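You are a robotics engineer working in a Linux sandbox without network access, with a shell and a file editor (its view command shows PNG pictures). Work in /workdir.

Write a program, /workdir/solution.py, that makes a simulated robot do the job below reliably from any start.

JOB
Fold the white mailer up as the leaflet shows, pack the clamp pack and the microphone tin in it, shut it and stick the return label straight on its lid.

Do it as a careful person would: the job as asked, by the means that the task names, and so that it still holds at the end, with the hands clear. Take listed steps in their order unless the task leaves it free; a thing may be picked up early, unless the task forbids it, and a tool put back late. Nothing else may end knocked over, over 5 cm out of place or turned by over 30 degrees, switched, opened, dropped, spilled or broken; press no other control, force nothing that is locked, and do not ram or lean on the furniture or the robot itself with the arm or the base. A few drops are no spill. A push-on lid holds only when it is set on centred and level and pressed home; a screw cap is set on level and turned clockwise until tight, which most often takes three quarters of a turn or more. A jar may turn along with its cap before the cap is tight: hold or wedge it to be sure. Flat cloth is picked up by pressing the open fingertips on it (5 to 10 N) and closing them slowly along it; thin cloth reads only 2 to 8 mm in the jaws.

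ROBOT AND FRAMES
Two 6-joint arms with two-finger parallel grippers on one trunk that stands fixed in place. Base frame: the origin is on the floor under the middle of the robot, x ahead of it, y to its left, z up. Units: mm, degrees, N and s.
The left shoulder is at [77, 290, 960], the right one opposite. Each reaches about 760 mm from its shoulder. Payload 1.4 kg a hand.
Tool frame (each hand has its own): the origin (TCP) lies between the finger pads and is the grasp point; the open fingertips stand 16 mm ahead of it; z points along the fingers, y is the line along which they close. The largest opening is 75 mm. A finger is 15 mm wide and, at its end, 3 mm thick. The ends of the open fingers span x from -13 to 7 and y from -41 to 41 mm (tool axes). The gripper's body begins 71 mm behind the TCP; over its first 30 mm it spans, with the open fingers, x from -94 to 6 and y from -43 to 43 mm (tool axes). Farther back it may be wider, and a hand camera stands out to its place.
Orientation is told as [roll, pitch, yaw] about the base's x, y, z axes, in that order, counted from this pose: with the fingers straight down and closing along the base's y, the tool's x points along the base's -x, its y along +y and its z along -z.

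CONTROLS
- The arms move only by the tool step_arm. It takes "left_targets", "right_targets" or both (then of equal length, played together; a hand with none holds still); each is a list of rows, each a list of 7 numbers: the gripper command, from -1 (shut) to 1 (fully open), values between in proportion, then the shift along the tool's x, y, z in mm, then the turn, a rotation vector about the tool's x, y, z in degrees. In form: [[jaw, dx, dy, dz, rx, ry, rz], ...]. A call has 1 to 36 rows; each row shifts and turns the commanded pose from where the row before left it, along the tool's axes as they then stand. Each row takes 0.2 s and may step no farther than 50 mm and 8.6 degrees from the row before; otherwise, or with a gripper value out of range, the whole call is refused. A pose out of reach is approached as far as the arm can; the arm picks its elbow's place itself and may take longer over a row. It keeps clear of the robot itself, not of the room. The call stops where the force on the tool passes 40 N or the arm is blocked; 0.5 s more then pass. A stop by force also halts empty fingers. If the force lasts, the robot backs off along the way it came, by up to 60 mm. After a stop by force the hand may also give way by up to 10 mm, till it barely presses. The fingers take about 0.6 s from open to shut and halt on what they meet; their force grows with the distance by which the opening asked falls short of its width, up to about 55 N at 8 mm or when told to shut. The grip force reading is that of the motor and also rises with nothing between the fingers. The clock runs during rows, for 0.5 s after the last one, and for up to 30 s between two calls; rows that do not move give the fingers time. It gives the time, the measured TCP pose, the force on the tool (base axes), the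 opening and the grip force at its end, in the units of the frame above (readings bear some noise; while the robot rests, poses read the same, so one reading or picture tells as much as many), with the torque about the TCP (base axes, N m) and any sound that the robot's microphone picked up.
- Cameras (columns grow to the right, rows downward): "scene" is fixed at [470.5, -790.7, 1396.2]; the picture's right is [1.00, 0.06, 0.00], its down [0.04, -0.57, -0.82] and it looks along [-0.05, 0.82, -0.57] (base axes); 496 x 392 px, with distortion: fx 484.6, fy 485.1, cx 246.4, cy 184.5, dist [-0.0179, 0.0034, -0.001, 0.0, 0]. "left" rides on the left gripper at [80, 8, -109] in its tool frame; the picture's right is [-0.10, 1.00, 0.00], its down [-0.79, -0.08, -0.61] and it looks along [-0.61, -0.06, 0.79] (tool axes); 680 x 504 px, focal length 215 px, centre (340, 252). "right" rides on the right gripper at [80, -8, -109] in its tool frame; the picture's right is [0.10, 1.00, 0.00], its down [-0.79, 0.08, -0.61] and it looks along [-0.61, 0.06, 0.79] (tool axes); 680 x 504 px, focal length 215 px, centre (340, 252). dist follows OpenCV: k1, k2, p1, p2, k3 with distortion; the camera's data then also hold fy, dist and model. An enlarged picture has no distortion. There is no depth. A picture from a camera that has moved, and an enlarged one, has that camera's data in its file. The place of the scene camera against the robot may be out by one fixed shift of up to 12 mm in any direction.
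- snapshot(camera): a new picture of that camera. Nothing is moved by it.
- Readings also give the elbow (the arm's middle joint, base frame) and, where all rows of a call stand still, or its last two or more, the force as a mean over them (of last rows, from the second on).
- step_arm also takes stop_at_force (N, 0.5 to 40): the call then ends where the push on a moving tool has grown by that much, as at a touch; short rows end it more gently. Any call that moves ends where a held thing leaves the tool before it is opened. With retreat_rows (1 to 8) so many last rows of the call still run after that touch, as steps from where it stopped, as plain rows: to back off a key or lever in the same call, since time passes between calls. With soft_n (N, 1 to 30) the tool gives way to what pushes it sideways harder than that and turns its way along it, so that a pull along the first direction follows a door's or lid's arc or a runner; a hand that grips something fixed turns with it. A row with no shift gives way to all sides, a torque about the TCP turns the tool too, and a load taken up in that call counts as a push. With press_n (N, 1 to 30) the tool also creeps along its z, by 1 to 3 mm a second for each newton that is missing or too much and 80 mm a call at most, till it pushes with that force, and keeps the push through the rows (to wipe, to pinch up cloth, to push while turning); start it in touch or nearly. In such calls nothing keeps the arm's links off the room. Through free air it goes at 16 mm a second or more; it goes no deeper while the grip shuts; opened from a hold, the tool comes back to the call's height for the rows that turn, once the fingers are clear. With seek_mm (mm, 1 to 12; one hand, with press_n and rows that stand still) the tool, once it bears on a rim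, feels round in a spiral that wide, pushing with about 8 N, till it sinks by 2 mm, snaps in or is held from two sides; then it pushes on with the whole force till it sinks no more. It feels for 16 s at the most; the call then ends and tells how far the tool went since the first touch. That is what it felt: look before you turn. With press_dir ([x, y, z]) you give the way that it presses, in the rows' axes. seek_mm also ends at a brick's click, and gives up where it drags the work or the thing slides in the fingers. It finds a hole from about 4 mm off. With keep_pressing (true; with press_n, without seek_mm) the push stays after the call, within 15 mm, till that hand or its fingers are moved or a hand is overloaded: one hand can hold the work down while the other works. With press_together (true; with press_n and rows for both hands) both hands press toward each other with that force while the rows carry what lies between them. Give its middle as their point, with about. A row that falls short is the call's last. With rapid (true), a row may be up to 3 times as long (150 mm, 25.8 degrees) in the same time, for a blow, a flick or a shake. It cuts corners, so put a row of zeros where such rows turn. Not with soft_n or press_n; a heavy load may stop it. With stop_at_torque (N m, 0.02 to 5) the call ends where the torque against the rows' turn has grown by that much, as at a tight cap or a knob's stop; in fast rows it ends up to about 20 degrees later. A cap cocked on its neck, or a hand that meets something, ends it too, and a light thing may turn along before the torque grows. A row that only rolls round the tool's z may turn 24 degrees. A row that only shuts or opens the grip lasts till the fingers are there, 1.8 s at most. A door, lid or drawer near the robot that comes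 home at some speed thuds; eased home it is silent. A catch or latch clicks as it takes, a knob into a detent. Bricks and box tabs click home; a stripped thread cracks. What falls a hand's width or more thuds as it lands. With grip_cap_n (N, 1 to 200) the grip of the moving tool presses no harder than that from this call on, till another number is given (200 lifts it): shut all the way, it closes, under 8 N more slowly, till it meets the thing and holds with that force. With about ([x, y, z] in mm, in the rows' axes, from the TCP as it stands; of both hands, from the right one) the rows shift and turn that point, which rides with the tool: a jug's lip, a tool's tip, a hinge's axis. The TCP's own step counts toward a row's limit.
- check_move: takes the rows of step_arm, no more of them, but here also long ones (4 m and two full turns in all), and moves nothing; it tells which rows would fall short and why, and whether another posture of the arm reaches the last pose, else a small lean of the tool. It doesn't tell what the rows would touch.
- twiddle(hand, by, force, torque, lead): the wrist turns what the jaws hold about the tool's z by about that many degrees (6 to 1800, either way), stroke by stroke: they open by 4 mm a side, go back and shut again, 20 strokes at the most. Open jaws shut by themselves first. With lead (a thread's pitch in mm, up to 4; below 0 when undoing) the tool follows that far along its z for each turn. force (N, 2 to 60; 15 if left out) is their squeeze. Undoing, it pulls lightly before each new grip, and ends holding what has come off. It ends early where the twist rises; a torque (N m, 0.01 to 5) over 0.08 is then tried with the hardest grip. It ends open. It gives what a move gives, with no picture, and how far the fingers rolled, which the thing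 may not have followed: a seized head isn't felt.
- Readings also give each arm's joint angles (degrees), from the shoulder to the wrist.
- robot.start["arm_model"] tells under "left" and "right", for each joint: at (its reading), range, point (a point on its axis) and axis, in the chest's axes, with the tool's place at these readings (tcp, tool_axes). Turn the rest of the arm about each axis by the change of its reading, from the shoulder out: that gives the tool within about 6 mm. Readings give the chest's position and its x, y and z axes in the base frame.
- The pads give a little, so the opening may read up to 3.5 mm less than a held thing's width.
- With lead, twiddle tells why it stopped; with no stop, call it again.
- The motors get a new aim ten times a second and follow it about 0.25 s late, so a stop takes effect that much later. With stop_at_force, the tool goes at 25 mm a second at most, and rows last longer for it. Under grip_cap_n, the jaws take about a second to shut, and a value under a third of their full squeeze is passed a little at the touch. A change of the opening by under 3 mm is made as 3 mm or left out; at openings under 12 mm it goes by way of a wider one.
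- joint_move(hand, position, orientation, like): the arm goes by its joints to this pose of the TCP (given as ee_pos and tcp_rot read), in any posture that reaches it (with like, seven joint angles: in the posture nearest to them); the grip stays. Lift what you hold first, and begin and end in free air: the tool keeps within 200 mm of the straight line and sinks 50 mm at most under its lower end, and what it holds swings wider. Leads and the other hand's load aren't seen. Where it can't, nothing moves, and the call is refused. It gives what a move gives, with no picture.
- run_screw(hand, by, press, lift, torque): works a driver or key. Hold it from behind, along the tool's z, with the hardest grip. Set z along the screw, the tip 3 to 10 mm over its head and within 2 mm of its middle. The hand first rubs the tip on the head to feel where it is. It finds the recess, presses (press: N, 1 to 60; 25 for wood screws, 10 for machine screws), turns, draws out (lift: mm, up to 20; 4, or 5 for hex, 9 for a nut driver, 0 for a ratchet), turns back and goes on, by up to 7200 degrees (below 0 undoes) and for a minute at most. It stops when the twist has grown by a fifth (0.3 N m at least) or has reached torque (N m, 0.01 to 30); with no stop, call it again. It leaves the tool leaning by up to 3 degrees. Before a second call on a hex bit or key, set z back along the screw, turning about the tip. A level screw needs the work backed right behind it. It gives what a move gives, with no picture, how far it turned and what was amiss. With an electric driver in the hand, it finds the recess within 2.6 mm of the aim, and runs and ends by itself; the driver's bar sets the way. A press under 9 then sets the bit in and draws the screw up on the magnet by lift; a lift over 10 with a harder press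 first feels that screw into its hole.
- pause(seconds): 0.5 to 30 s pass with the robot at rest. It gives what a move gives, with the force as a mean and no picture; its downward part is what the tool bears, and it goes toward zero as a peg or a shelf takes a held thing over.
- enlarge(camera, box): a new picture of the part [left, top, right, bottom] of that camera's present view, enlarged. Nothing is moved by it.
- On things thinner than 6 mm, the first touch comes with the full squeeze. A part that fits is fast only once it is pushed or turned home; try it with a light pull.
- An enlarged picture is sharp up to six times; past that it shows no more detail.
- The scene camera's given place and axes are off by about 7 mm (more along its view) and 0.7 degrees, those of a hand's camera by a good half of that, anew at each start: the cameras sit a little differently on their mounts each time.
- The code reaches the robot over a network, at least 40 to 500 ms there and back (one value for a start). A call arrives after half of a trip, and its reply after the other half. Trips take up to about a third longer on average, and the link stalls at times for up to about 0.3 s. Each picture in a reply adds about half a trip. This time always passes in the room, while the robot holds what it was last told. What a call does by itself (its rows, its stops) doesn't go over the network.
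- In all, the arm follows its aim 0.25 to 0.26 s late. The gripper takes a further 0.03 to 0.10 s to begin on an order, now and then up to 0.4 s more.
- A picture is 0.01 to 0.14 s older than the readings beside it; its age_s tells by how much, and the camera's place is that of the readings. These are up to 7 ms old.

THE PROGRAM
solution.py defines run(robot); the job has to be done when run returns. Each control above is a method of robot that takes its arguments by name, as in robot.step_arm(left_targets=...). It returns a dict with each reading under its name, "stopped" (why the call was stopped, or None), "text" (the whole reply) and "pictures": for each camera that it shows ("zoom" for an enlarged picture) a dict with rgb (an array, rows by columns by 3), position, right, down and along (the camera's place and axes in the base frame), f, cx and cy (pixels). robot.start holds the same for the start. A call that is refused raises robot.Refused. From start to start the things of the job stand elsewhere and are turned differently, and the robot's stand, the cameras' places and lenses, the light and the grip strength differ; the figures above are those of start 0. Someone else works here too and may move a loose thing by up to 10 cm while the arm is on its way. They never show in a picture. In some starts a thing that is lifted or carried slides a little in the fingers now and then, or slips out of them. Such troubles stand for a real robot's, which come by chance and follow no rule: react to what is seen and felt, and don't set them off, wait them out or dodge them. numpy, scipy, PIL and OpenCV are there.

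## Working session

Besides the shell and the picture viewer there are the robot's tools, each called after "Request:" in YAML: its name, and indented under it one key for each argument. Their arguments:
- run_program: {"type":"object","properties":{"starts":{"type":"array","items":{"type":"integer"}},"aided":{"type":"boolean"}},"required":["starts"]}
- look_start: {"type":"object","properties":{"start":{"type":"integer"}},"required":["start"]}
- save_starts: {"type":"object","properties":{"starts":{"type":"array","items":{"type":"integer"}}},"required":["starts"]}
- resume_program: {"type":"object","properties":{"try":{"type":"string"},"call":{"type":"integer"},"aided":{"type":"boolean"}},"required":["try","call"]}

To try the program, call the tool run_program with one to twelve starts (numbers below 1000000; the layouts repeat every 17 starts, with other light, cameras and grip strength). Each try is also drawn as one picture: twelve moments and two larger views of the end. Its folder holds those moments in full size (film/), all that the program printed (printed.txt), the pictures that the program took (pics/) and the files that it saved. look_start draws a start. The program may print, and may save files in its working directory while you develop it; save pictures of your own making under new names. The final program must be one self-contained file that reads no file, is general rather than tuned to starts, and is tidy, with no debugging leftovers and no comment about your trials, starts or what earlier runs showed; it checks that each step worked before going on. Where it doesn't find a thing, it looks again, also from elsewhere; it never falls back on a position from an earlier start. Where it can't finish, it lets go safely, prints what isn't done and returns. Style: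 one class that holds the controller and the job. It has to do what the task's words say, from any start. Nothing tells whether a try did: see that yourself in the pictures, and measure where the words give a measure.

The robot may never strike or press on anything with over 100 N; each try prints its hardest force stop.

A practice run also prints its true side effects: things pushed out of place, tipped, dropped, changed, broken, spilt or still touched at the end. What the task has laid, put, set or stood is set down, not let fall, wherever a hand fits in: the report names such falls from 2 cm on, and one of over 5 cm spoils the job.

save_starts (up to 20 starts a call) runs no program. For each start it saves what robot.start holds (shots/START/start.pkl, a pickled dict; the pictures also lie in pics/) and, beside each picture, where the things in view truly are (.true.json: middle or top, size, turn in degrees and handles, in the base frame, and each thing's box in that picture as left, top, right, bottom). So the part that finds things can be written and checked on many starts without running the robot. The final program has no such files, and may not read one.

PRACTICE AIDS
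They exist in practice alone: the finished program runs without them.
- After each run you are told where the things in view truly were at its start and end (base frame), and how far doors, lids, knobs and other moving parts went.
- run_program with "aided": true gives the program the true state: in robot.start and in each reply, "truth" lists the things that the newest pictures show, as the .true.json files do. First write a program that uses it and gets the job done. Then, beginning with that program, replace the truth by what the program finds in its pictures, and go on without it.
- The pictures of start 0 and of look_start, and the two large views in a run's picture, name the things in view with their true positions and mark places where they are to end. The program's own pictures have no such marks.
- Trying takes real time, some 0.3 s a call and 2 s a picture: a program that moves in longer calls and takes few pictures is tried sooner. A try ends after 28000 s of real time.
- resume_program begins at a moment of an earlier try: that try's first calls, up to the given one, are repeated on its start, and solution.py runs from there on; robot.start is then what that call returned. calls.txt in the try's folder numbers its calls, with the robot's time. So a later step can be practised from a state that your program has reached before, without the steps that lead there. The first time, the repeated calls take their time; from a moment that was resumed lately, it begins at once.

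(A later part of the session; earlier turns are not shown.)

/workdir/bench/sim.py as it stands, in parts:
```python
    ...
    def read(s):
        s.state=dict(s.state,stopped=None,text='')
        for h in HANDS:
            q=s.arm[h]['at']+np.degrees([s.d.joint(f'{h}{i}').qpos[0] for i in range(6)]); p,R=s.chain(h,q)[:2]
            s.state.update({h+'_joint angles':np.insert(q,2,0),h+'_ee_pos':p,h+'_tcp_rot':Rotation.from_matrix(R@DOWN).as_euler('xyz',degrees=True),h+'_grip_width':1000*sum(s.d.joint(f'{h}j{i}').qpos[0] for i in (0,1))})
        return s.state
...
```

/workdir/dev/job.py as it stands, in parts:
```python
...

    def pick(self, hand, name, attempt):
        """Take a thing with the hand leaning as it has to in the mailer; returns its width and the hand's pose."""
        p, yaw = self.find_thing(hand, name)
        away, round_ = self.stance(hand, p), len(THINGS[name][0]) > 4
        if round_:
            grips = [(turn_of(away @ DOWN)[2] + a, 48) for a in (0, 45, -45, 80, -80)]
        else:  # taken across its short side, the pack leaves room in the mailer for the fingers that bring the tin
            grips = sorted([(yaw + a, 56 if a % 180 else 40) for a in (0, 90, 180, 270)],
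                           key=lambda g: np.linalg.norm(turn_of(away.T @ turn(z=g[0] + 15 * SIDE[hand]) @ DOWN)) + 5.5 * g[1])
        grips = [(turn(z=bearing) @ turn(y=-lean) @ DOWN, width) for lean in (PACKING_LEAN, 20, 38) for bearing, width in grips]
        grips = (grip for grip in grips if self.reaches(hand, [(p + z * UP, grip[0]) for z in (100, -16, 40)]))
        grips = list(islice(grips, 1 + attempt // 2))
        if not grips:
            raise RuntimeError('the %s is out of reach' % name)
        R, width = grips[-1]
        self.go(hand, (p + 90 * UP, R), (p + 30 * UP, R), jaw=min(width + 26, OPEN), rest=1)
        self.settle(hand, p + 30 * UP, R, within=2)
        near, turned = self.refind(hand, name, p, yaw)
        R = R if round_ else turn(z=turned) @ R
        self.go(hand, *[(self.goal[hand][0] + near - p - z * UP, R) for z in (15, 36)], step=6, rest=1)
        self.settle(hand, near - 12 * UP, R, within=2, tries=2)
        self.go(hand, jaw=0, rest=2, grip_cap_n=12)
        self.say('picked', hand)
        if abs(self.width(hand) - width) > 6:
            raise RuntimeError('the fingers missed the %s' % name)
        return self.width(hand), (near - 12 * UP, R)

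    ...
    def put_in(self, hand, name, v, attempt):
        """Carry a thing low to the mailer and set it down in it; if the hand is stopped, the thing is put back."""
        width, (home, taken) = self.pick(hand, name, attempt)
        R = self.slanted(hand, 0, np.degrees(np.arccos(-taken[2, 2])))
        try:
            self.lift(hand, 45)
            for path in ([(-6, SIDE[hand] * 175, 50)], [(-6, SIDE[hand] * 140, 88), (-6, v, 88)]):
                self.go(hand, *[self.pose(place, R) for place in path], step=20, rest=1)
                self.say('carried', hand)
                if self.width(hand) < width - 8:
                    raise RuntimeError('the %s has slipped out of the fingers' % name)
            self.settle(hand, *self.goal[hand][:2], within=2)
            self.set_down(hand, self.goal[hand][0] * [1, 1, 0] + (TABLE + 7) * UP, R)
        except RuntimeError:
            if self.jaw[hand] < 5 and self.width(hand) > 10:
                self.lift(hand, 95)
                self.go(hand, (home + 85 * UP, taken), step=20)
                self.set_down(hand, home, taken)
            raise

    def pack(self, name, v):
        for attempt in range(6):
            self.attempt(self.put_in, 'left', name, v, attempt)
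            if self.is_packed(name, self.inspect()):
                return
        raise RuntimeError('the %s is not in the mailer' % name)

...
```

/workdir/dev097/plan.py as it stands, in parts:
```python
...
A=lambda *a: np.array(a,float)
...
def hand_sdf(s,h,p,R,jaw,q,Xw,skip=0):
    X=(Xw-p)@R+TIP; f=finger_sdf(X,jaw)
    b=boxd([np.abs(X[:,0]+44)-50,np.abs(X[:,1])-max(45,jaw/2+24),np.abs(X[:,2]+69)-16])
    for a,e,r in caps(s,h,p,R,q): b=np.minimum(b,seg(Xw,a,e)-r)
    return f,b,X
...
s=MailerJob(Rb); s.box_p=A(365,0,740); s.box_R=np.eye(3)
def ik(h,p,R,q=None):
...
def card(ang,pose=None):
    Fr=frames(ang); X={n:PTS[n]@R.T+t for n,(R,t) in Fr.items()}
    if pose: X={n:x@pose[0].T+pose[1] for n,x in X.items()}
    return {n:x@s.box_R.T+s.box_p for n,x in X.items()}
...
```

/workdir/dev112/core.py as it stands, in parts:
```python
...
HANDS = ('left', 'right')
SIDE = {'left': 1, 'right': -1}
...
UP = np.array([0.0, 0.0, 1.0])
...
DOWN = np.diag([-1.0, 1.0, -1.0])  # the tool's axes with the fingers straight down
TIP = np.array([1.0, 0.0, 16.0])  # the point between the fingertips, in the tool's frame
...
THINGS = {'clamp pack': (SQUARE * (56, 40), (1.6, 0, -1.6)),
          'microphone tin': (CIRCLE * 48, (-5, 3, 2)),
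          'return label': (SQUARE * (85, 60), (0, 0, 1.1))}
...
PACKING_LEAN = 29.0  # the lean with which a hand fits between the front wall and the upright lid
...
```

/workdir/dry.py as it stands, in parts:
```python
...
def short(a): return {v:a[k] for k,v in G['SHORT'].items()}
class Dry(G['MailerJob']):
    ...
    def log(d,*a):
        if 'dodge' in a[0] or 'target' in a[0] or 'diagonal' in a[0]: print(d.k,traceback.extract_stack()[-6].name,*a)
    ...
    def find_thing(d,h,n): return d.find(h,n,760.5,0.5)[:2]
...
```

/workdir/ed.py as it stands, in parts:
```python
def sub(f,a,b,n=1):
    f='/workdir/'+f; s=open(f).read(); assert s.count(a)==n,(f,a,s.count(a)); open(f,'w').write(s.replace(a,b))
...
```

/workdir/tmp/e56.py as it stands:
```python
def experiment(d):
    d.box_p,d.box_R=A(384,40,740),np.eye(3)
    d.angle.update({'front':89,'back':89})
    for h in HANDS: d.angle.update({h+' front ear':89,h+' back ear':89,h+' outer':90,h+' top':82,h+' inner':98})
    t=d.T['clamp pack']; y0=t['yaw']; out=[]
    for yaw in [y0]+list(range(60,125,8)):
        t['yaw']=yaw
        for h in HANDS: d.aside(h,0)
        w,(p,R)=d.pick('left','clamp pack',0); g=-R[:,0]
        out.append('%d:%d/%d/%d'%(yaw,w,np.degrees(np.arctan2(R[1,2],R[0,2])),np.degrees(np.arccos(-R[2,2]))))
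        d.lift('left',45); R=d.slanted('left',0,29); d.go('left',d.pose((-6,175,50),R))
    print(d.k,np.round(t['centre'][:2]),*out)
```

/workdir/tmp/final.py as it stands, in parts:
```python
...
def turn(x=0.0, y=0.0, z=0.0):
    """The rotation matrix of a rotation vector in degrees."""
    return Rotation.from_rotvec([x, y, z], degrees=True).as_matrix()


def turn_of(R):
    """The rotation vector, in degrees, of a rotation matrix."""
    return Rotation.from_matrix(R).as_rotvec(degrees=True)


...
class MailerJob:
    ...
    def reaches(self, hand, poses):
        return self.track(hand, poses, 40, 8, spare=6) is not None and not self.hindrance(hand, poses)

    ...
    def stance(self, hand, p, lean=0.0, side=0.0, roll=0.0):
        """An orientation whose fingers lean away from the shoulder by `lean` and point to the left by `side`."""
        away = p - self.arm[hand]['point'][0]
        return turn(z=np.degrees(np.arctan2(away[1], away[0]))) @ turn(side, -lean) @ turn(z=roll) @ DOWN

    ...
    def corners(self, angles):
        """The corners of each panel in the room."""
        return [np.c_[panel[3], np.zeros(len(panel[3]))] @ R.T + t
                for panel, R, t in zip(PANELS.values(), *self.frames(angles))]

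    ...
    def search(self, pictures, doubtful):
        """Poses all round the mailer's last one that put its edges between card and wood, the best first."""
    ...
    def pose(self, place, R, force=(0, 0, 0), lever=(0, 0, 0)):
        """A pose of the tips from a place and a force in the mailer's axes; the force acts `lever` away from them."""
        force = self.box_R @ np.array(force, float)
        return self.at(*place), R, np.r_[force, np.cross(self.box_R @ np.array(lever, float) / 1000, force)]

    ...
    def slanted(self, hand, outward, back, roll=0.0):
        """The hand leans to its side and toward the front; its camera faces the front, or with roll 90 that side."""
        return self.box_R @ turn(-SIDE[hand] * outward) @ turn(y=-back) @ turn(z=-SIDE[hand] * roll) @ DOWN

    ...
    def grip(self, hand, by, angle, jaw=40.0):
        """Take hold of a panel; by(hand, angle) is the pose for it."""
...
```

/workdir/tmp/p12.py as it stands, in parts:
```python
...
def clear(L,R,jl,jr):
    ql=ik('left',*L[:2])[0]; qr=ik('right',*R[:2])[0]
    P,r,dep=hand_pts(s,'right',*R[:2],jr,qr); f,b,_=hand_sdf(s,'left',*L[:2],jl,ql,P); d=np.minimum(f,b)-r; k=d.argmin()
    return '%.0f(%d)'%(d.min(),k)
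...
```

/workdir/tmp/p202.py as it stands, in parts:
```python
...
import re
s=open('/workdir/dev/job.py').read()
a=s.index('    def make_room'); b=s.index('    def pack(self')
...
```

```bash
cd /workdir && cat > tmp/p203.py <<'EOF'
from ed import *
sub('dev/job.py',"""            grips = sorted([(yaw + a, 56 if a % 180 else 40) for a in (0, 90, 180, 270)],
                           key=lambda g: np.linalg.norm(turn_of(away.T @ turn(z=g[0] + 15 * SIDE[hand]) @ DOWN)) + 5.5 * g[1])
        grips = [(turn(z=bearing) @ turn(y=-lean) @ DOWN, width) for lean in (PACKING_LEAN, 20, 38) for bearing, width in grips]
        grips = (grip for grip in grips if self.reaches(hand, [(p + z * UP, grip[0]) for z in (100, -16, 40)]))
""","""            offsets = [((yaw + a - bearing + 180) % 360 - 180, 56 if a % 180 else 40) for a in (0, 90, 180, 270)]
            offsets.sort(key=lambda grip: (grip[1], abs(grip[0] + 15 * SIDE[hand])))
        grips = [(turn(z=bearing + a) @ turn(y=-lean) @ DOWN, width) for lean in (PACKING_LEAN, 20, 38)
                 for a, width in offsets if abs(a + 25 * SIDE[hand]) < 106]
        grips = ((R, width) for R, width in grips if self.clears_mailer(hand, p, R) and self.reaches(hand, [(p + z * UP, R) for z in (100, -16, 40)]))
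""")
sub('dev/job.py',"""        away, round_ = self.stance(hand, p), len(THINGS[name][0]) > 4
        if round_:
            grips = [(turn_of(away @ DOWN)[2] + a, 48) for a in (0, 45, -45, 80, -80)]
""","""        bearing, round_ = turn_of(self.stance(hand, p) @ DOWN)[2], len(THINGS[name][0]) > 4
        if round_:
            offsets = [(a * SIDE[hand], 48) for a in (0, -45, 45, -80, 80)]
""")
sub('dev/job.py',"""    def pick(self, hand, name, attempt):
""","""    def clears_mailer(self, hand, p, R):
        \"\"\"Whether the camera's side of a hand whose fingertips come down on p keeps off the open mailer.\"\"\"
        parts = [p + z * UP + R @ (self.mount[hand][0] * [x, 1, 1] - TIP) for x in (0, 0.5, 1) for z in (-12, 30)]
        return np.linalg.norm(np.vstack(self.corners(self.angle))[:, None] - parts, axis=2).min() > 50

    def pick(self, hand, name, attempt):
""")
EOF
PYTHONPATH=.:$PYTHONPATH python3 tmp/p203.py; sed -i 's/range(60,125,8)/range(44,110,8)/' tmp/e56.py
timeout 570 python3 dry.py all 12 tmp/e56.py 2>&1 | grep -v "grip 56" | tail -40
```

```text
0 [454. 276.] -25:40/-25/29 44:40/43/29 52:40/52/29 60:40/59/29 68:56/-21/29 76:40/-103/29 84:40/-95/29 92:40/-87/29 100:40/-79/29 108:40/-71/29
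1 [419. 340.] 113:40/-66/29 44:40/44/29 52:40/52/29 60:40/60/29 68:40/68/29 76:40/76/29 84:40/84/29 92:40/-87/29 100:40/-79/29 108:40/-71/29
2 [466. 389.] 70:40/69/29 44:40/44/29 52:40/51/29 60:40/59/29 68:40/67/29 76:40/75/29 84:40/83/29 92:40/-88/29 100:40/-80/29 108:40/-72/29
3 [480. 301.] -139:40/40/29 44:40/43/29 52:40/52/29 60:56/-29/29 68:56/-22/29 76:56/-14/29 84:40/-95/29 92:40/-87/29 100:40/-79/29 108:40/-71/29
4 [552. 277.] -140:56/-50/29 44:56/-45/29 52:56/-37/29 60:56/-30/29 68:40/68/29 76:40/75/29 84:56/-6/29 92:40/-87/29 100:40/-79/29 108:40/-71/29
5 [450. 314.] -139:40/40/29 44:40/43/29 52:40/52/29 60:40/59/29 68:40/68/29 76:56/-13/28 84:40/-95/29 92:40/-87/29 100:40/-79/29 108:40/-71/29
6 [410. 256.] 87:40/-92/29 44:40/44/29 52:56/-37/29 60:56/-29/29 68:56/-21/29 76:40/-104/29 84:40/-95/29 92:40/-87/29 100:40/-79/29 108:40/-71/29
7 [411. 339.] -88:40/-88/29 44:40/44/29 52:40/52/29 60:40/60/29 68:40/68/29 76:40/76/29 84:40/84/29 92:40/-87/29 100:40/-79/29 108:40/-71/29
8 [387. 330.] -139:40/40/29 44:40/43/29 52:40/52/29 60:40/59/29 68:40/67/29 76:40/75/29 84:40/-96/29 92:40/-88/29 100:40/-80/29 108:40/-72/29
9 [454. 357.] -155:40/24/29 44:40/43/29 52:40/52/29 60:40/59/29 68:40/68/29 76:40/76/29 84:40/84/29 92:40/-87/29 100:40/-79/29 108:40/-71/29
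10 [449. 230.] -3:40/-3/29 44:56/-45/29 52:56/-37/29 60:56/-29/29 68:40/-111/29 76:40/-103/29 84:40/-95/29 92:40/-87/29 100:40/-79/29 108:40/-71/29
11 ERR the clamp pack is out of reach ['<module>:75', 'experiment:1929', 'pick:1390']
12 [442. 332.] 57:40/57/29 44:40/43/29 52:40/52/29 60:40/59/29 68:40/68/29 76:40/76/29 84:40/-96/29 92:40/-88/29 100:40/-80/29 108:40/-72/29
13 [486. 287.] 93:40/-86/29 44:40/43/29 52:40/52/29 60:56/-29/29 68:56/-21/29 76:40/-103/29 84:40/-95/29 92:40/-87/29 100:40/-79/29 108:40/-71/29
14 [422. 292.] -25:40/-25/29 44:40/44/29 52:40/52/29 60:40/60/29 68:40/68/29 76:40/76/29 84:40/-95/29 92:40/-87/29 100:40/-79/29 108:40/-71/29
15 [425. 285.] -141:40/38/29 44:40/43/29 52:40/52/29 60:40/59/29 68:40/68/29 76:40/-104/29 84:40/-95/29 92:40/-87/29 100:40/-79/29 108:40/-71/29
16 [346. 419.] 162:40/-17/29 44:40/44/29 52:40/52/29 60:40/60/29 68:40/68/29 76:40/76/29 84:40/84/29 92:40/92/29 100:40/100/29 108:40/-71/29
experiment lift:936 ltray x17 -2..-2
experiment lift:936 lpack x17 -7..-7
experiment pick:1392 ljoint x8 7..12
experiment pick:1396 ljoint x8 7..12
experiment pick:1397 ljoint x8 7..12
experiment lift:936 ljoint x8 7..12
experiment pick:1396 l:Lw 10:-5
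experiment pick:1397 l:Lw 10:-4
experiment lift:936 l:Lw 10:12
experiment pick:1392 l:Lw 10:8
experiment pick:1392 lboard 11:5
experiment pick:1396 lboard 11:5
experiment lift:936 lboard 11:5
experiment pick:1397 lboard 11:9
experiment:1931 lboard 11:8
```

```bash
cd /workdir && cat > tmp/e57.py <<'EOF'
def experiment(d):
    import __main__ as M
    d.box_p,d.box_R=A(384,40,740),np.eye(3); M.s.box_p,M.s.box_R=d.box_p,d.box_R
    d.angle.update({'front':89,'back':89})
    for h in HANDS: d.angle.update({h+' front ear':89,h+' back ear':89,h+' outer':90,h+' top':82,h+' inner':98})
    X=M.card(M.short(d.angle)); Xw=np.concatenate(list(X.values())); h='left'
    for xy in ((400,230),(450,230),(500,230),(550,230),(410,256),(486,287),(552,277),(480,301),(600,200)):
        p=A(*xy,760.5); out=[]
        for b in (-120,-90,-60,-30,0,20,30,40,50,60,70,80):
            R=turn(z=b)@turn(y=-29)@DOWN; c=[]
            for z in (-12,10,30,60,90):
                q=M.ik(h,p+z*UP,R)[0]; f,bb,_=M.hand_sdf(M.s,h,p+z*UP,R,66,q,Xw); c.append(np.minimum(f+4,bb).min())
            parts=[p+z*UP+R@(d.mount[h][0]*[x,1,1]-TIP) for x in (0,.5,1) for z in (-12,30)]
            out.append('%d:%d/%d'%(b,min(c),np.linalg.norm(np.vstack(d.corners(d.angle))[:,None]-parts,axis=2).min()))
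        print(xy,*out)
EOF
timeout 570 python3 dry.py 0 12 tmp/e57.py 2>&1 | tail; grep -n "def hand_sdf" -A22 dev/plan.py | cut -c1-220
```

```text
(400, 230) -120:10/118 -90:19/133 -60:29/140 -30:17/138 0:12/123 20:21/90 30:21/70 40:20/50 50:9/31 60:4/21 70:1/23 80:7/33
(450, 230) -120:16/127 -90:19/131 -60:4/126 -30:9/113 0:12/92 20:4/72 30:-3/52 40:1/37 50:5/28 60:4/33 70:1/27 80:-12/20
(500, 230) -120:41/153 -90:20/147 -60:31/132 -30:34/108 0:15/79 20:28/54 30:20/38 40:5/23 50:-10/8 60:-17/11 70:-18/22 80:0/37
(550, 230) -120:67/189 -90:58/176 -60:75/154 -30:60/125 0:50/79 20:4/38 30:-17/18 40:-19/11 50:-6/23 60:10/42 70:29/63 80:50/84
(410, 256) -120:24/144 -90:45/157 -60:46/160 -30:25/153 0:38/137 20:42/107 30:39/85 40:33/63 50:19/44 60:10/32 70:6/28 80:5/35
(486, 287) -120:84/194 -90:76/195 -60:60/184 -30:76/164 0:69/136 20:57/111 30:59/95 40:45/77 50:22/55 60:0/34 70:-16/16 80:-12/20
(552, 277) -120:108/223 -90:88/214 -60:100/195 -30:101/167 0:85/126 20:50/82 30:28/60 40:13/43 50:10/35 60:14/43 70:32/62 80:53/83
(480, 301) -120:93/204 -90:90/207 -60:71/198 -30:85/178 0:83/150 20:69/126 30:69/110 40:58/91 50:35/69 60:13/47 70:-4/28 80:-6/22
(600, 200) -120:91/217 -90:105/196 -60:103/168 -30:89/124 0:28/59 20:14/39 30:19/45 40:29/59 50:42/75 60:59/94 70:60/115 80:69/136
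49:def hand_sdf(s,h,p,R,jaw,q,Xw,skip=0):
50-    X=(Xw-p)@R+TIP; f=finger_sdf(X,jaw)
51-    b=boxd([np.abs(X[:,0]+44)-50,np.abs(X[:,1])-max(45,jaw/2+24),np.abs(X[:,2]+69)-16])
52-    for a,e,r in caps(s,h,p,R,q): b=np.minimum(b,seg(Xw,a,e)-r)
53-    return f,b,X
54-def hand_pts(s,h,p,R,jaw,q):
55-    P=[(x,g*(jaw/2+t*(2.5+0.24*d)),16-d) for d in (0,12,25,40,55,70) for x in np.linspace(7,-4-d*0.98,2+d//20) for g in (1,-1) for t in (0,1)]
56-    w=max(45,jaw/2+24); P+=[(x,y,z) for x in (-94,-69,-44,-19,6) for y in (-w,-w/2,0,w/2,w) for z in (-53,-85)]
57-    dep=16-np.array(P)[:,2]; P=(np.array(P)-TIP)@R.T+p; r=np.zeros(len(P))
58-    for a,e,rr in caps(s,h,p,R,q):
59-        n=2+int(np.linalg.norm(e-a)/30); P=np.r_[P,np.linspace(a,e,n)]; r=np.r_[r,[rr]*n]; dep=np.r_[dep,[99]*n]
60-    return P,r,dep
61-class Rb: start=pickle.load(open('/workdir/shots/0/start.pkl','rb'))
62-s=MailerJob(Rb); s.box_p=A(365,0,740); s.box_R=np.eye(3)
63-def ik(h,p,R,q=None):
64-    if q is None:
65-        best=None
66-        for roll in (0,-70,70):
67-            q0=s.arm[h]['at'].copy(); q0[1]=60;q0[2]=70;q0[3]=30; q0[5]=roll; r=s.solve(h,p-R@TIP,R,q0)
68-            if best is None or r[1]<best[1]-0.01: best=r
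69-            if best[1]<0.1: break
70-        return best
71-    return s.solve(h,p-R@TIP,R,q)
```

```bash
cd /workdir && cat > tmp/p204.py <<'EOF'
from ed import *
s=open('/workdir/dev/job.py').read()
a=s.index('    def clears_mailer'); b=s.index("        if not grips:\n")
s=s[:a]+'''    def clearance(self, hand, p, R):
        """How far the camera's side of a hand keeps off the open mailer while the fingertips come down on p."""
        parts = [p + z * UP + R @ (self.mount[hand][0] * [x, 1, 1] - TIP) for x in (0, 0.5, 1) for z in (-12, 30)]
        return np.linalg.norm(np.vstack(self.corners(self.angle))[:, None] - parts, axis=2).min()

    def ways_to_take(self, hand, p, grips):
        """The orientations and widths that are in reach of these grips (bearing, width), the best first.

        The narrower grip is the better: it leaves room in the mailer for the fingers that bring the next thing.
        """
        easiest = turn(z=-15 * SIDE[hand]) @ self.stance(hand, p) @ DOWN
        for lean in (PACKING_LEAN, 20, 38):
            ways = []
            for bearing, width in grips:
                R, strain = turn(z=bearing) @ turn(y=-lean) @ DOWN, abs(turn_of(turn(z=-bearing) @ easiest)[2])
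                ways.append(((self.clearance(hand, p, R) < 38, strain > 100, width, strain), R, width))
            for _, R, width in sorted(ways, key=itemgetter(0)):
                if self.reaches(hand, [(p + z * UP, R) for z in (100, -16, 40)]):
                    yield R, width

    def pick(self, hand, name, attempt):
        """Take a thing with the hand leaning as it has to in the mailer; returns its width and the hand's pose."""
        p, yaw = self.find_thing(hand, name)
        round_ = len(THINGS[name][0]) > 4
        if round_:
            grips = [(turn_of(self.stance(hand, p) @ DOWN)[2] + a, 48) for a in (0, 45, -45, 80, -80)]
        else:
            grips = [(yaw + a, 56 if a % 180 else 40) for a in (0, 90, 180, 270)]
        grips = list(islice(self.ways_to_take(hand, p, grips), 1 + attempt // 2))
'''+s[b:]
open('/workdir/dev/job.py','w').write(s)
EOF
PYTHONPATH=.:$PYTHONPATH python3 tmp/p204.py; sed -n 1,50p dev/job.py
timeout 570 python3 dry.py all 4 tmp/e56.py 2>&1 | grep -v "grip 56" | tail -40
```

```text
    # ---------------------------------------------------------------- packing

    def clearance(self, hand, p, R):
        """How far the camera's side of a hand keeps off the open mailer while the fingertips come down on p."""
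        parts = [p + z * UP + R @ (self.mount[hand][0] * [x, 1, 1] - TIP) for x in (0, 0.5, 1) for z in (-12, 30)]
        return np.linalg.norm(np.vstack(self.corners(self.angle))[:, None] - parts, axis=2).min()

    def ways_to_take(self, hand, p, grips):
        """The orientations and widths that are in reach of these grips (bearing, width), the best first.

        The narrower grip is the better: it leaves room in the mailer for the fingers that bring the next thing.
        """
        easiest = turn(z=-15 * SIDE[hand]) @ self.stance(hand, p) @ DOWN
        for lean in (PACKING_LEAN, 20, 38):
            ways = []
            for bearing, width in grips:
                R, strain = turn(z=bearing) @ turn(y=-lean) @ DOWN, abs(turn_of(turn(z=-bearing) @ easiest)[2])
                ways.append(((self.clearance(hand, p, R) < 38, strain > 100, width, strain), R, width))
            for _, R, width in sorted(ways, key=itemgetter(0)):
                if self.reaches(hand, [(p + z * UP, R) for z in (100, -16, 40)]):
                    yield R, width

    def pick(self, hand, name, attempt):
        """Take a thing with the hand leaning as it has to in the mailer; returns its width and the hand's pose."""
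        p, yaw = self.find_thing(hand, name)
        round_ = len(THINGS[name][0]) > 4
        if round_:
            grips = [(turn_of(self.stance(hand, p) @ DOWN)[2] + a, 48) for a in (0, 45, -45, 80, -80)]
        else:
            grips = [(yaw + a, 56 if a % 180 else 40) for a in (0, 90, 180, 270)]
        grips = list(islice(self.ways_to_take(hand, p, grips), 1 + attempt // 2))
        if not grips:
            raise RuntimeError('the %s is out of reach' % name)
        R, width = grips[-1]
        self.go(hand, (p + 90 * UP, R), (p + 30 * UP, R), jaw=min(width + 26, OPEN), rest=1)
        self.settle(hand, p + 30 * UP, R, within=2)
        near, turned = self.refind(hand, name, p, yaw)
        R = R if round_ else turn(z=turned) @ R
        self.go(hand, *[(self.goal[hand][0] + near - p - z * UP, R) for z in (15, 36)], step=6, rest=1)
        self.settle(hand, near - 12 * UP, R, within=2, tries=2)
        self.go(hand, jaw=0, rest=2, grip_cap_n=12)
        self.say('picked', hand)
        if abs(self.width(hand) - width) > 6:
            raise RuntimeError('the fingers missed the %s' % name)
        return self.width(hand), (near - 12 * UP, R)

    def set_down(self, hand, p, R):
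        self.go(hand, (p + 23 * UP, R), *self.touch(p, R, -4 * UP), step=12, rest=1)
        self.say('set', hand)
0 [454. 276.] -25:40/-25/29 44:40/43/29 52:40/52/29 60:40/59/29 68:40/68/29 76:40/-104/29 84:40/-96/29 92:40/-87/29 100:40/-80/29 108:40/-72/29
1 [419. 340.] 113:40/-67/29 44:40/43/29 52:40/52/29 60:40/59/29 68:40/68/29 76:40/76/29 84:40/84/29 92:40/-87/29 100:40/-80/29 108:40/-72/29
2 [466. 389.] 70:40/70/29 44:40/43/29 52:40/52/29 60:40/59/29 68:40/68/29 76:40/76/29 84:40/84/29 92:40/-87/29 100:40/-80/29 108:40/-72/29
3 [480. 301.] -139:40/40/29 44:40/43/29 52:40/52/29 60:40/59/29 68:56/-22/29 76:56/-14/29 84:40/-96/29 92:40/-87/29 100:40/-80/29 108:40/-72/29
4 [552. 277.] -140:40/40/29 44:40/43/29 52:56/-37/29 60:40/59/29 68:40/68/29 76:40/76/29 84:56/-5/29 92:40/-87/29 100:40/-80/29 108:40/-72/29
5 [450. 314.] -139:40/40/29 44:40/43/29 52:40/52/29 60:40/59/29 68:40/68/29 76:40/76/29 84:40/-96/29 92:40/-87/29 100:40/-80/29 108:40/-72/29
6 [410. 256.] 87:40/-93/29 44:40/43/29 52:40/52/29 60:56/-30/29 68:56/-22/29 76:40/-104/29 84:40/-96/29 92:40/-87/29 100:40/-80/29 108:40/-72/29
7 [411. 339.] -88:40/-88/29 44:40/43/29 52:40/52/29 60:40/59/29 68:40/68/29 76:40/76/29 84:40/84/29 92:40/-87/29 100:40/-80/29 108:40/-72/29
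8 [387. 330.] -139:40/40/29 44:40/43/29 52:40/52/29 60:40/59/29 68:40/68/29 76:40/76/29 84:40/-96/29 92:40/-87/29 100:40/-80/29 108:40/-72/29
9 [454. 357.] -155:40/25/29 44:40/43/29 52:40/52/29 60:40/59/29 68:40/68/29 76:40/76/29 84:40/84/29 92:40/-87/29 100:40/-80/29 108:40/-72/29
10 [449. 230.] -3:40/-3/29 44:56/-46/29 52:56/-37/29 60:56/-30/29 68:40/-112/29 76:40/-104/29 84:40/-96/29 92:40/-87/29 100:40/-80/29 108:40/-72/29
11 ERR the clamp pack is out of reach ['<module>:75', 'experiment:1940', 'pick:1401']
12 [442. 332.] 57:40/57/29 44:40/43/29 52:40/52/29 60:40/59/29 68:40/68/29 76:40/76/29 84:40/-96/29 92:40/-87/29 100:40/-80/29 108:40/-72/29
13 [486. 287.] 93:40/-87/29 44:40/43/29 52:40/52/29 60:56/-30/29 68:56/-22/29 76:40/-104/29 84:40/-96/29 92:40/-87/29 100:40/-80/29 108:40/-72/29
14 [422. 292.] -25:40/-25/29 44:40/43/29 52:40/52/29 60:40/59/29 68:40/68/29 76:40/76/29 84:40/-96/29 92:40/-87/29 100:40/-80/29 108:40/-72/29
15 [425. 285.] -141:40/39/29 44:40/43/29 52:40/52/29 60:40/59/29 68:40/68/29 76:40/-104/29 84:40/-96/29 92:40/-87/29 100:40/-80/29 108:40/-72/29
16 [346. 419.] 162:40/-18/29 44:40/43/29 52:40/52/29 60:40/59/29 68:40/68/29 76:40/76/29 84:40/84/29 92:40/92/29 100:40/100/29 108:40/-72/29
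experiment lift:936 ltray x17 -2..-2
experiment lift:936 lpack x17 -7..-7
experiment pick:1407 l:Lw 10:-5
experiment pick:1408 l:Lw 10:-4
```

```bash
cd /workdir && cat > tmp/p205.py <<'EOF'
from ed import *
sub('dev/job.py',"for lean in (PACKING_LEAN, 20, 38):","for lean in (PACKING_LEAN, 20, 38, 8, -5):")
sub('dev/job.py',"R = self.slanted(hand, 0, np.degrees(np.arccos(-taken[2, 2])))","R = self.slanted(hand, 0, max(np.degrees(np.arccos(-taken[2, 2])), 20))")
EOF
PYTHONPATH=.:$PYTHONPATH python3 tmp/p205.py
timeout 570 python3 dry.py 11,16 4 tmp/e56.py 2>&1 | grep -v "grip 56" | tail -40
cat > dev/e55.py <<'EOF'
def where(s):
    T=s.T(); m=T['white mailer']; R=turn(z=m['yaw']+90)
    for n in ('clamp pack','microphone tin'):
        if n in T: s.log('   true',n,R.T@(np.array(T[n]['centre'])-m['centre']),'yaw %.0f tilt %.0f'%(T[n]['yaw']-m['yaw'],T[n]['tilt']))
    print(*[l[:100] for l in LINES if re.search('picked|set L|true [cm]|trouble|refind|!',l)],sep='\n'); LINES.clear()
def experiment(s):
    s.pack('clamp pack',-29)
    s.pack('microphone tin',28); where(s)
EOF
for r in 111_start205 112_start210 112_start211 111_start217; do grep -B4 -m1 "match clamp pack" runs/$r/lines.txt | cut -c1-70; done
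```

```text
11 [278. 298.] -55:40/-55/29 44:56/-46/20 52:40/52/8 60:40/59/29 68:40/68/29 76:40/76/29 84:40/-96/29 92:40/-87/29 100:40/-80/29 108:40/-72/29
16 [346. 419.] 162:40/-18/29 44:40/43/29 52:40/52/29 60:40/59/29 68:40/68/29 76:40/76/29 84:40/84/29 92:40/92/29 100:40/100/29 108:40/-72/29
experiment lift:936 ltray 11:-2 16:-2
experiment lift:936 lpack 11:-7 16:-7
377 open R(-8,-80,26) d(-1,0,-2) r(-0,0,-0) F(-1,-0,-1) w30 F=90 LFe=9
382   see q0.30 moved 5 err 1,-2,-0 Ro=88
382 > right outer @384,41,1 F=90 B=89 LFe=90 LBe=90 Lo=90 Lt=82 Li=98 
389   see q0.33 moved 1 err 2,-2,-1 
391   match clamp pack 0.77 err [-8.6  3.2  8.5] true yaw 108 tilt 0
375 open R(-15,-81,19) d(6,1,5) r(0,-1,-1) F(-2,-2,-0) w30 F=90 LFe=90
380   see q0.28 moved 2 err -1,-2,0 Ro=88
380 > right outer @382,39,0 F=90 B=89 LFe=90 LBe=90 Lo=90 Lt=81 Li=99 
387   see q0.33 moved 3 err -1,1,0 
389   match clamp pack 0.77 err [-2.7  4.8  8.5] true yaw 87 tilt 0
375 open R(-9,-81,25) d(0,1,-1) r(0,0,-1) F(-1,-2,1) w30 F=90 LFe=90 R
381   see q0.29 moved 6 err -1,-2,0 Ro=88
381 > right outer @386,42,1 F=90 B=89 LFe=90 LBe=90 Lo=90 Lt=82 Li=99 
389   see q0.35 moved 3 err 1,-2,-0 
391   match clamp pack 0.79 err [-2.2  3.1  8.5] true yaw -90 tilt 0
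379 open R(-17,-81,18) d(8,1,6) r(0,-2,-1) F(0,-1,-1) w30 F=90 LFe=90 
385   see q0.30 moved 1 err -1,-1,0 Ro=88
385 > right outer @378,35,-0 F=90 B=89 LFe=90 LBe=90 Lo=90 Lt=82 Li=99
393   see q0.35 moved 6 err -1,2,-1 
395   match clamp pack 0.73 err [-2.7  4.2  8.5] true yaw 90 tilt 0
```

```bash
cd /workdir && timeout 500 python3 dry.py 6,13 -8 2>&1 | tail -6; python3 build.py && cp solution.py tmp/final_v2.py
```

```text
6 <module> target (array([378., -26., 740.]), 0) from [378. -26. 740.] 0.0
13 <module> target (array([360.,  -5., 740.]), 0) from [373. -50. 740.] -39.0
13 fold_up    diagonal -1 -1 1
13 <module> target (array([360.,  -5., 740.]), 0) from [360.  -5. 740.] 0.0
raise_front hold:932 ltray 6:-10
fold_up raise_front:1033 rarm 6:-9 13:-9

unused angle in by_side
1824 lines; over 120: 0 over 130: 0 max 120
```

Request:
run_program:
  starts: [230,231,232,233,234,235,236,237,239,244,245]

```text
start 230: the program ran to its end; ended at 1105 s after 640 calls; force stops 0; side effects: none; picture: runs/115_start230/film.png
truly, at the start (base frame, mm): white mailer middle [403.0, -72.0, 741.0], turned -35.0 degrees; clamp pack middle [454.0, 357.0, 752.0], turned -155.0 degrees; white mailer inside top [406.0, -69.0, 743.0], turned -35.0 degrees; microphone tin middle [489.0, 268.0, 752.0], turned -159.0 degrees; return label middle [431.0, -337.0, 815.0], turned -98.0 degrees; white mailer front wall middle [358.0, -137.0, 741.0], turned to 0.0 degrees (shut 90.0, open 0.0); white mailer left front ear middle [274.0, -77.0, 741.0], turned to -0.0 degrees (shut 90.0, open 0.0); white mailer left lid wing middle [419.0, 111.0, 741.0], turned to 0.0 degrees (shut 90.0, open 0.0); white mailer left outer wall middle [312.0, -7.0, 741.0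], turned to -0.0 degrees (shut 90.0, open 0.0); white mailer left back ear middle [365.0, 51.0, 741.0], turned to 0.0 degrees (shut 90.0, open 0.0); white mailer left wall top middle [286.0, 11.0, 741.0], turned to -0.0 degrees (shut 90.0, open 0.0); white mailer right front ear middle [442.0, -195.0, 741.0], turned to -0.0 degrees (shut 90.0, open 0.0); white mailer left inner wall middle [261.0, 29.0, 741.0], turned to -0.0 degrees (shut 90.0, open 0.0); white mailer lid middle [495.0, 58.0, 741.0], turned to -0.0 degrees (shut 90.0, open 0.0); white mailer back wall middle [450.0, -6.0, 741.0], turned to -0.0 degrees (shut 90.0, open 0.0); loan tray middle [472.0, 312.0, 744.0], turned -159.0 degrees
truly, at the end (base frame, mm): white mailer middle [377.0, 47.0, 741.0], turned -90.0 degrees; clamp pack middle [376.0, 17.0, 751.0], turned -179.0 degrees; white mailer inside top [381.0, 47.0, 743.0], turned -90.0 degrees; microphone tin middle [375.0, 73.0, 751.0], turned -155.0 degrees; return label middle [374.0, 46.0, 798.0], turned -90.0 degrees; white mailer left wall top middle [377.0, 127.0, 799.0], turned to 82.4 degrees (shut 90.0, open 0.0); label feeder middle [470.0, -342.0, 777.0], turned -98.0 degrees; white mailer left front ear middle [347.0, 127.0, 769.0], turned to 89.4 degrees (shut 90.0, open 0.0); white mailer left outer wall middle [377.0, 130.0, 770.0], turned to 89.6 degrees (shut 90.0, open 0.0); white mailer left inner wall middle [377.0, 123.0, 772.0], turned to 96.8 degrees (shut 90.0, open 0.0); white mailer left lid wing middle [378.0, 118.0, 776.0], turned to 91.6 degrees (shut 90.0, open 0.0); loan tray middle [472.0, 312.0, 744.0], turned -159.0 degrees; white mailer lid middle [378.0, 47.0, 796.0], turned to 91.5 degrees (shut 90.0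, open 0.0); white mailer front wall middle [325.0, 46.0, 770.0], turned to 89.3 degrees (shut 90.0, open 0.0); white mailer tuck flap middle [328.0, 46.0, 769.0], turned to 88.0 degrees (shut 90.0, open 0.0); white mailer right wall top middle [378.0, -33.0, 799.0], turned to 83.3 degrees (shut 90.0, open 0.0)
truly, parts that move: white mailer front wall turns from 90 (shut) to 0 (open) degrees: 0 at the start, 0 to 161.6 on the way, 89.3 at the end; white mailer left front ear turns from 90 (shut) to 0 (open) degrees: -0 at the start, -78.9 to 172 on the way, 89.4 at the end; white mailer left lid wing turns from 90 (shut) to 0 (open) degrees: 0 at the start, 0 to 172 on the way, 91.6 at the end; white mailer left outer wall turns from 90 (shut) to 0 (open) degrees: -0 at the start, -0.1 to 90.5 on the way, 89.6 at the end; white mailer left back ear turns from 90 (shut) to 0 (open) degrees: 0 at the start, 0 to 172 on the way, 89.5 at the end; white mailer left wall top turns from 90 (shut) to 0 (open) degrees: -0 at the start, -0 to 99.1 on the way, 82.4 at the end; white mailer right front ear turns from 90 (shut) to 0 (open) degrees: -0 at the start, -78.9 to 172 on the way, 89.4 at the end; white mailer left inner wall turns from 90 (shut) to 0 (open) degrees: -0 at the start, -0 to 107.2 on the way, 96.8 at the end

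start 231: the program ran to its end; ended at 1057 s after 752 calls; force stops 0; side effects: none; picture: runs/115_start231/film.png
truly, at the start (base frame, mm): white mailer middle [249.0, 96.0, 741.0], turned -105.0 degrees; clamp pack middle [449.0, 230.0, 752.0], turned -3.0 degrees; white mailer inside top [253.0, 95.0, 743.0], turned -105.0 degrees; microphone tin middle [461.0, 325.0, 752.0], turned -7.0 degrees; return label middle [330.0, -317.0, 815.0], turned -68.0 degrees; white mailer right back ear middle [299.0, -23.0, 741.0], turned to 0.0 degrees (shut 90.0, open 0.0); white mailer left wall top middle [285.0, 235.0, 741.0], turned to -0.0 degrees (shut 90.0, open 0.0); white mailer left inner wall middle [293.0, 265.0, 741.0], turned to -0.0 degrees (shut 90.0, open 0.0); white mailer right outer wall middle [221.0, -13.0, 741.0], turned to -0.0 degrees (shut 90.0, open 0.0); white mailer left outer wall middle [277.0, 204.0, 741.0], turned to -0.0 degrees (shut 90.0, open 0.0); white mailer right wall top middle [213.0, -43.0, 741.0], turned to -0.0 degrees (shut 90.0, open 0.0); white mailer right inner wall middle [205.0, -73.0, 741.0], turned to -0.0 degrees (shut 90.0, open 0.0); white mailer left back ear middle [351.0, 175.0, 741.0], turned to 0.0 degrees (shut 90.0, open 0.0); white mailer right lid wing middle [379.0, -34.0, 741.0], turned to 0.0 degrees (shut 90.0, open 0.0); white mailer back wall middle [326.0, 76.0, 741.0], turned to -0.0 degrees (shut 90.0, open 0.0); white mailer left front ear middle [199.0, 215.0, 741.0], turned to -0.0 degrees (shut 90.0, open 0.0)
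truly, at the end (base frame, mm): white mailer middle [394.0, 48.0, 741.0], turned -89.0 degrees; clamp pack middle [390.0, 17.0, 751.0], turned 1.0 degrees; white mailer inside top [398.0, 48.0, 743.0], turned -89.0 degrees; microphone tin middle [389.0, 77.0, 751.0], turned -9.0 degrees; return label middle [398.0, 44.0, 798.0], turned -90.0 degrees; label feeder middle [367.0, -302.0, 777.0], turned -68.0 degrees; white mailer left wall top middle [393.0, 128.0, 799.0], turned to 80.3 degrees (shut 90.0, open 0.0); white mailer left front ear middle [364.0, 127.0, 769.0], turned to 89.4 degrees (shut 90.0, open 0.0); loan tray middle [455.0, 277.0, 744.0], turned -7.0 degrees; white mailer left outer wall middle [393.0, 131.0, 770.0], turned to 89.6 degrees (shut 90.0, open 0.0); white mailer left inner wall middle [393.0, 124.0, 772.0], turned to 98.9 degrees (shut 90.0, open 0.0); white mailer left lid wing middle [394.0, 119.0, 776.0], turned to 90.9 degrees (shut 90.0, open 0.0); white mailer front wall middle [342.0, 47.0, 770.0], turned to 89.3 degrees (shut 90.0, open 0.0); white mailer lid middle [395.0, 48.0, 796.0], turned to 91.5 degrees (shut 90.0, open 0.0); white mailer tuck flap middle [345.0, 47.0, 769.0], turned to 88.0 degrees (shut 90.0, open 0.0); white mailer right wall top middle [396.0, -33.0, 799.0], turned to 80.1 degrees (shut 90.0, open 0.0)
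truly, parts that move: white mailer right back ear turns from 90 (shut) to 0 (open) degrees: 0 at the start, 0 to 172 on the way, 89.5 at the end; white mailer left wall top turns from 90 (shut) to 0 (open) degrees: -0 at the start, -0 to 99.1 on the way, 80.3 at the end; white mailer left inner wall turns from 90 (shut) to 0 (open) degrees: -0 at the start, -0 to 115 on the way, 98.9 at the end; white mailer right outer wall turns from 90 (shut) to 0 (open) degrees: -0 at the start, -0 to 90.4 on the way, 89.6 at the end; white mailer left outer wall turns from 90 (shut) to 0 (open) degrees: -0 at the start, -0 to 90.5 on the way, 89.6 at the end; white mailer right wall top turns from 90 (shut) to 0 (open) degrees: -0 at the start, -0 to 99.2 on the way, 80.1 at the end; white mailer right inner wall turns from 90 (shut) to 0 (open) degrees: -0 at the start, -0 to 110.4 on the way, 99 at the end; white mailer left back ear turns from 90 (shut) to 0 (open) degrees: 0 at the start, 0 to 172 on the way, 89.5 at the end

start 232: the program ran to its end; ended at 1280 s after 789 calls; force stops 1, the hardest at 40 N; side effects: none; picture: runs/115_start232/film.png
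truly, at the start (base frame, mm): white mailer middle [311.0, -13.0, 741.0], turned -81.0 degrees; clamp pack middle [278.0, 298.0, 752.0], turned -55.0 degrees; white mailer inside top [315.0, -12.0, 743.0], turned -81.0 degrees; microphone tin middle [361.0, 347.0, 752.0], turned -59.0 degrees; return label middle [330.0, -316.0, 815.0], turned -122.0 degrees; white mailer left inner wall middle [284.0, 160.0, 741.0], turned to -0.0 degrees (shut 90.0, open 0.0); white mailer left wall top middle [289.0, 130.0, 741.0], turned to -0.0 degrees (shut 90.0, open 0.0); white mailer right outer wall middle [328.0, -123.0, 741.0], turned to -0.0 degrees (shut 90.0, open 0.0); white mailer left outer wall middle [294.0, 98.0, 741.0], turned to -0.0 degrees (shut 90.0, open 0.0); white mailer right wall top middle [333.0, -155.0, 741.0], turned to -0.0 degrees (shut 90.0, open 0.0); white mailer right front ear middle [249.0, -126.0, 741.0], turned to -0.0 degrees (shut 90.0, open 0.0); white mailer right inner wall middle [338.0, -185.0, 741.0], turned to -0.0 degrees (shut 90.0, open 0.0); white mailer left back ear middle [373.0, 101.0, 741.0], turned to 0.0 degrees (shut 90.0, open 0.0); white mailer right back ear middle [404.0, -102.0, 741.0], turned to 0.0 degrees (shut 90.0, open 0.0); white mailer left front ear middle [218.0, 77.0, 741.0], turned to -0.0 degrees (shut 90.0, open 0.0); white mailer front wall middle [232.0, -25.0, 741.0], turned to 0.0 degrees (shut 90.0, open 0.0)
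truly, at the end (base frame, mm): white mailer middle [388.0, 41.0, 741.0], turned -86.0 degrees; clamp pack middle [384.0, 8.0, 751.0], turned 5.0 degrees; white mailer inside top [392.0, 41.0, 743.0], turned -86.0 degrees; microphone tin middle [381.0, 71.0, 751.0], turned -65.0 degrees; return label middle [389.0, 40.0, 798.0], turned -86.0 degrees; label feeder middle [364.0, -338.0, 777.0], turned -122.0 degrees; loan tray middle [319.0, 322.0, 744.0], turned -59.0 degrees; white mailer left wall top middle [382.0, 121.0, 799.0], turned to 81.6 degrees (shut 90.0, open 0.0); white mailer left front ear middle [353.0, 119.0, 769.0], turned to 89.4 degrees (shut 90.0, open 0.0); white mailer left outer wall middle [382.0, 124.0, 770.0], turned to 89.6 degrees (shut 90.0, open 0.0); white mailer left inner wall middle [382.0, 117.0, 772.0], turned to 97.6 degrees (shut 90.0, open 0.0); white mailer left lid wing middle [384.0, 113.0, 776.0], turned to 91.1 degrees (shut 90.0, open 0.0); white mailer right wall top middle [394.0, -39.0, 799.0], turned to 83.3 degrees (shut 90.0, open 0.0); white mailer lid middle [388.0, 41.0, 796.0], turned to 91.5 degrees (shut 90.0, open 0.0); white mailer front wall middle [336.0, 37.0, 770.0], turned to 89.3 degrees (shut 90.0, open 0.0); white mailer tuck flap middle [339.0, 38.0, 769.0], turned to 88.1 degrees (shut 90.0, open 0.0)
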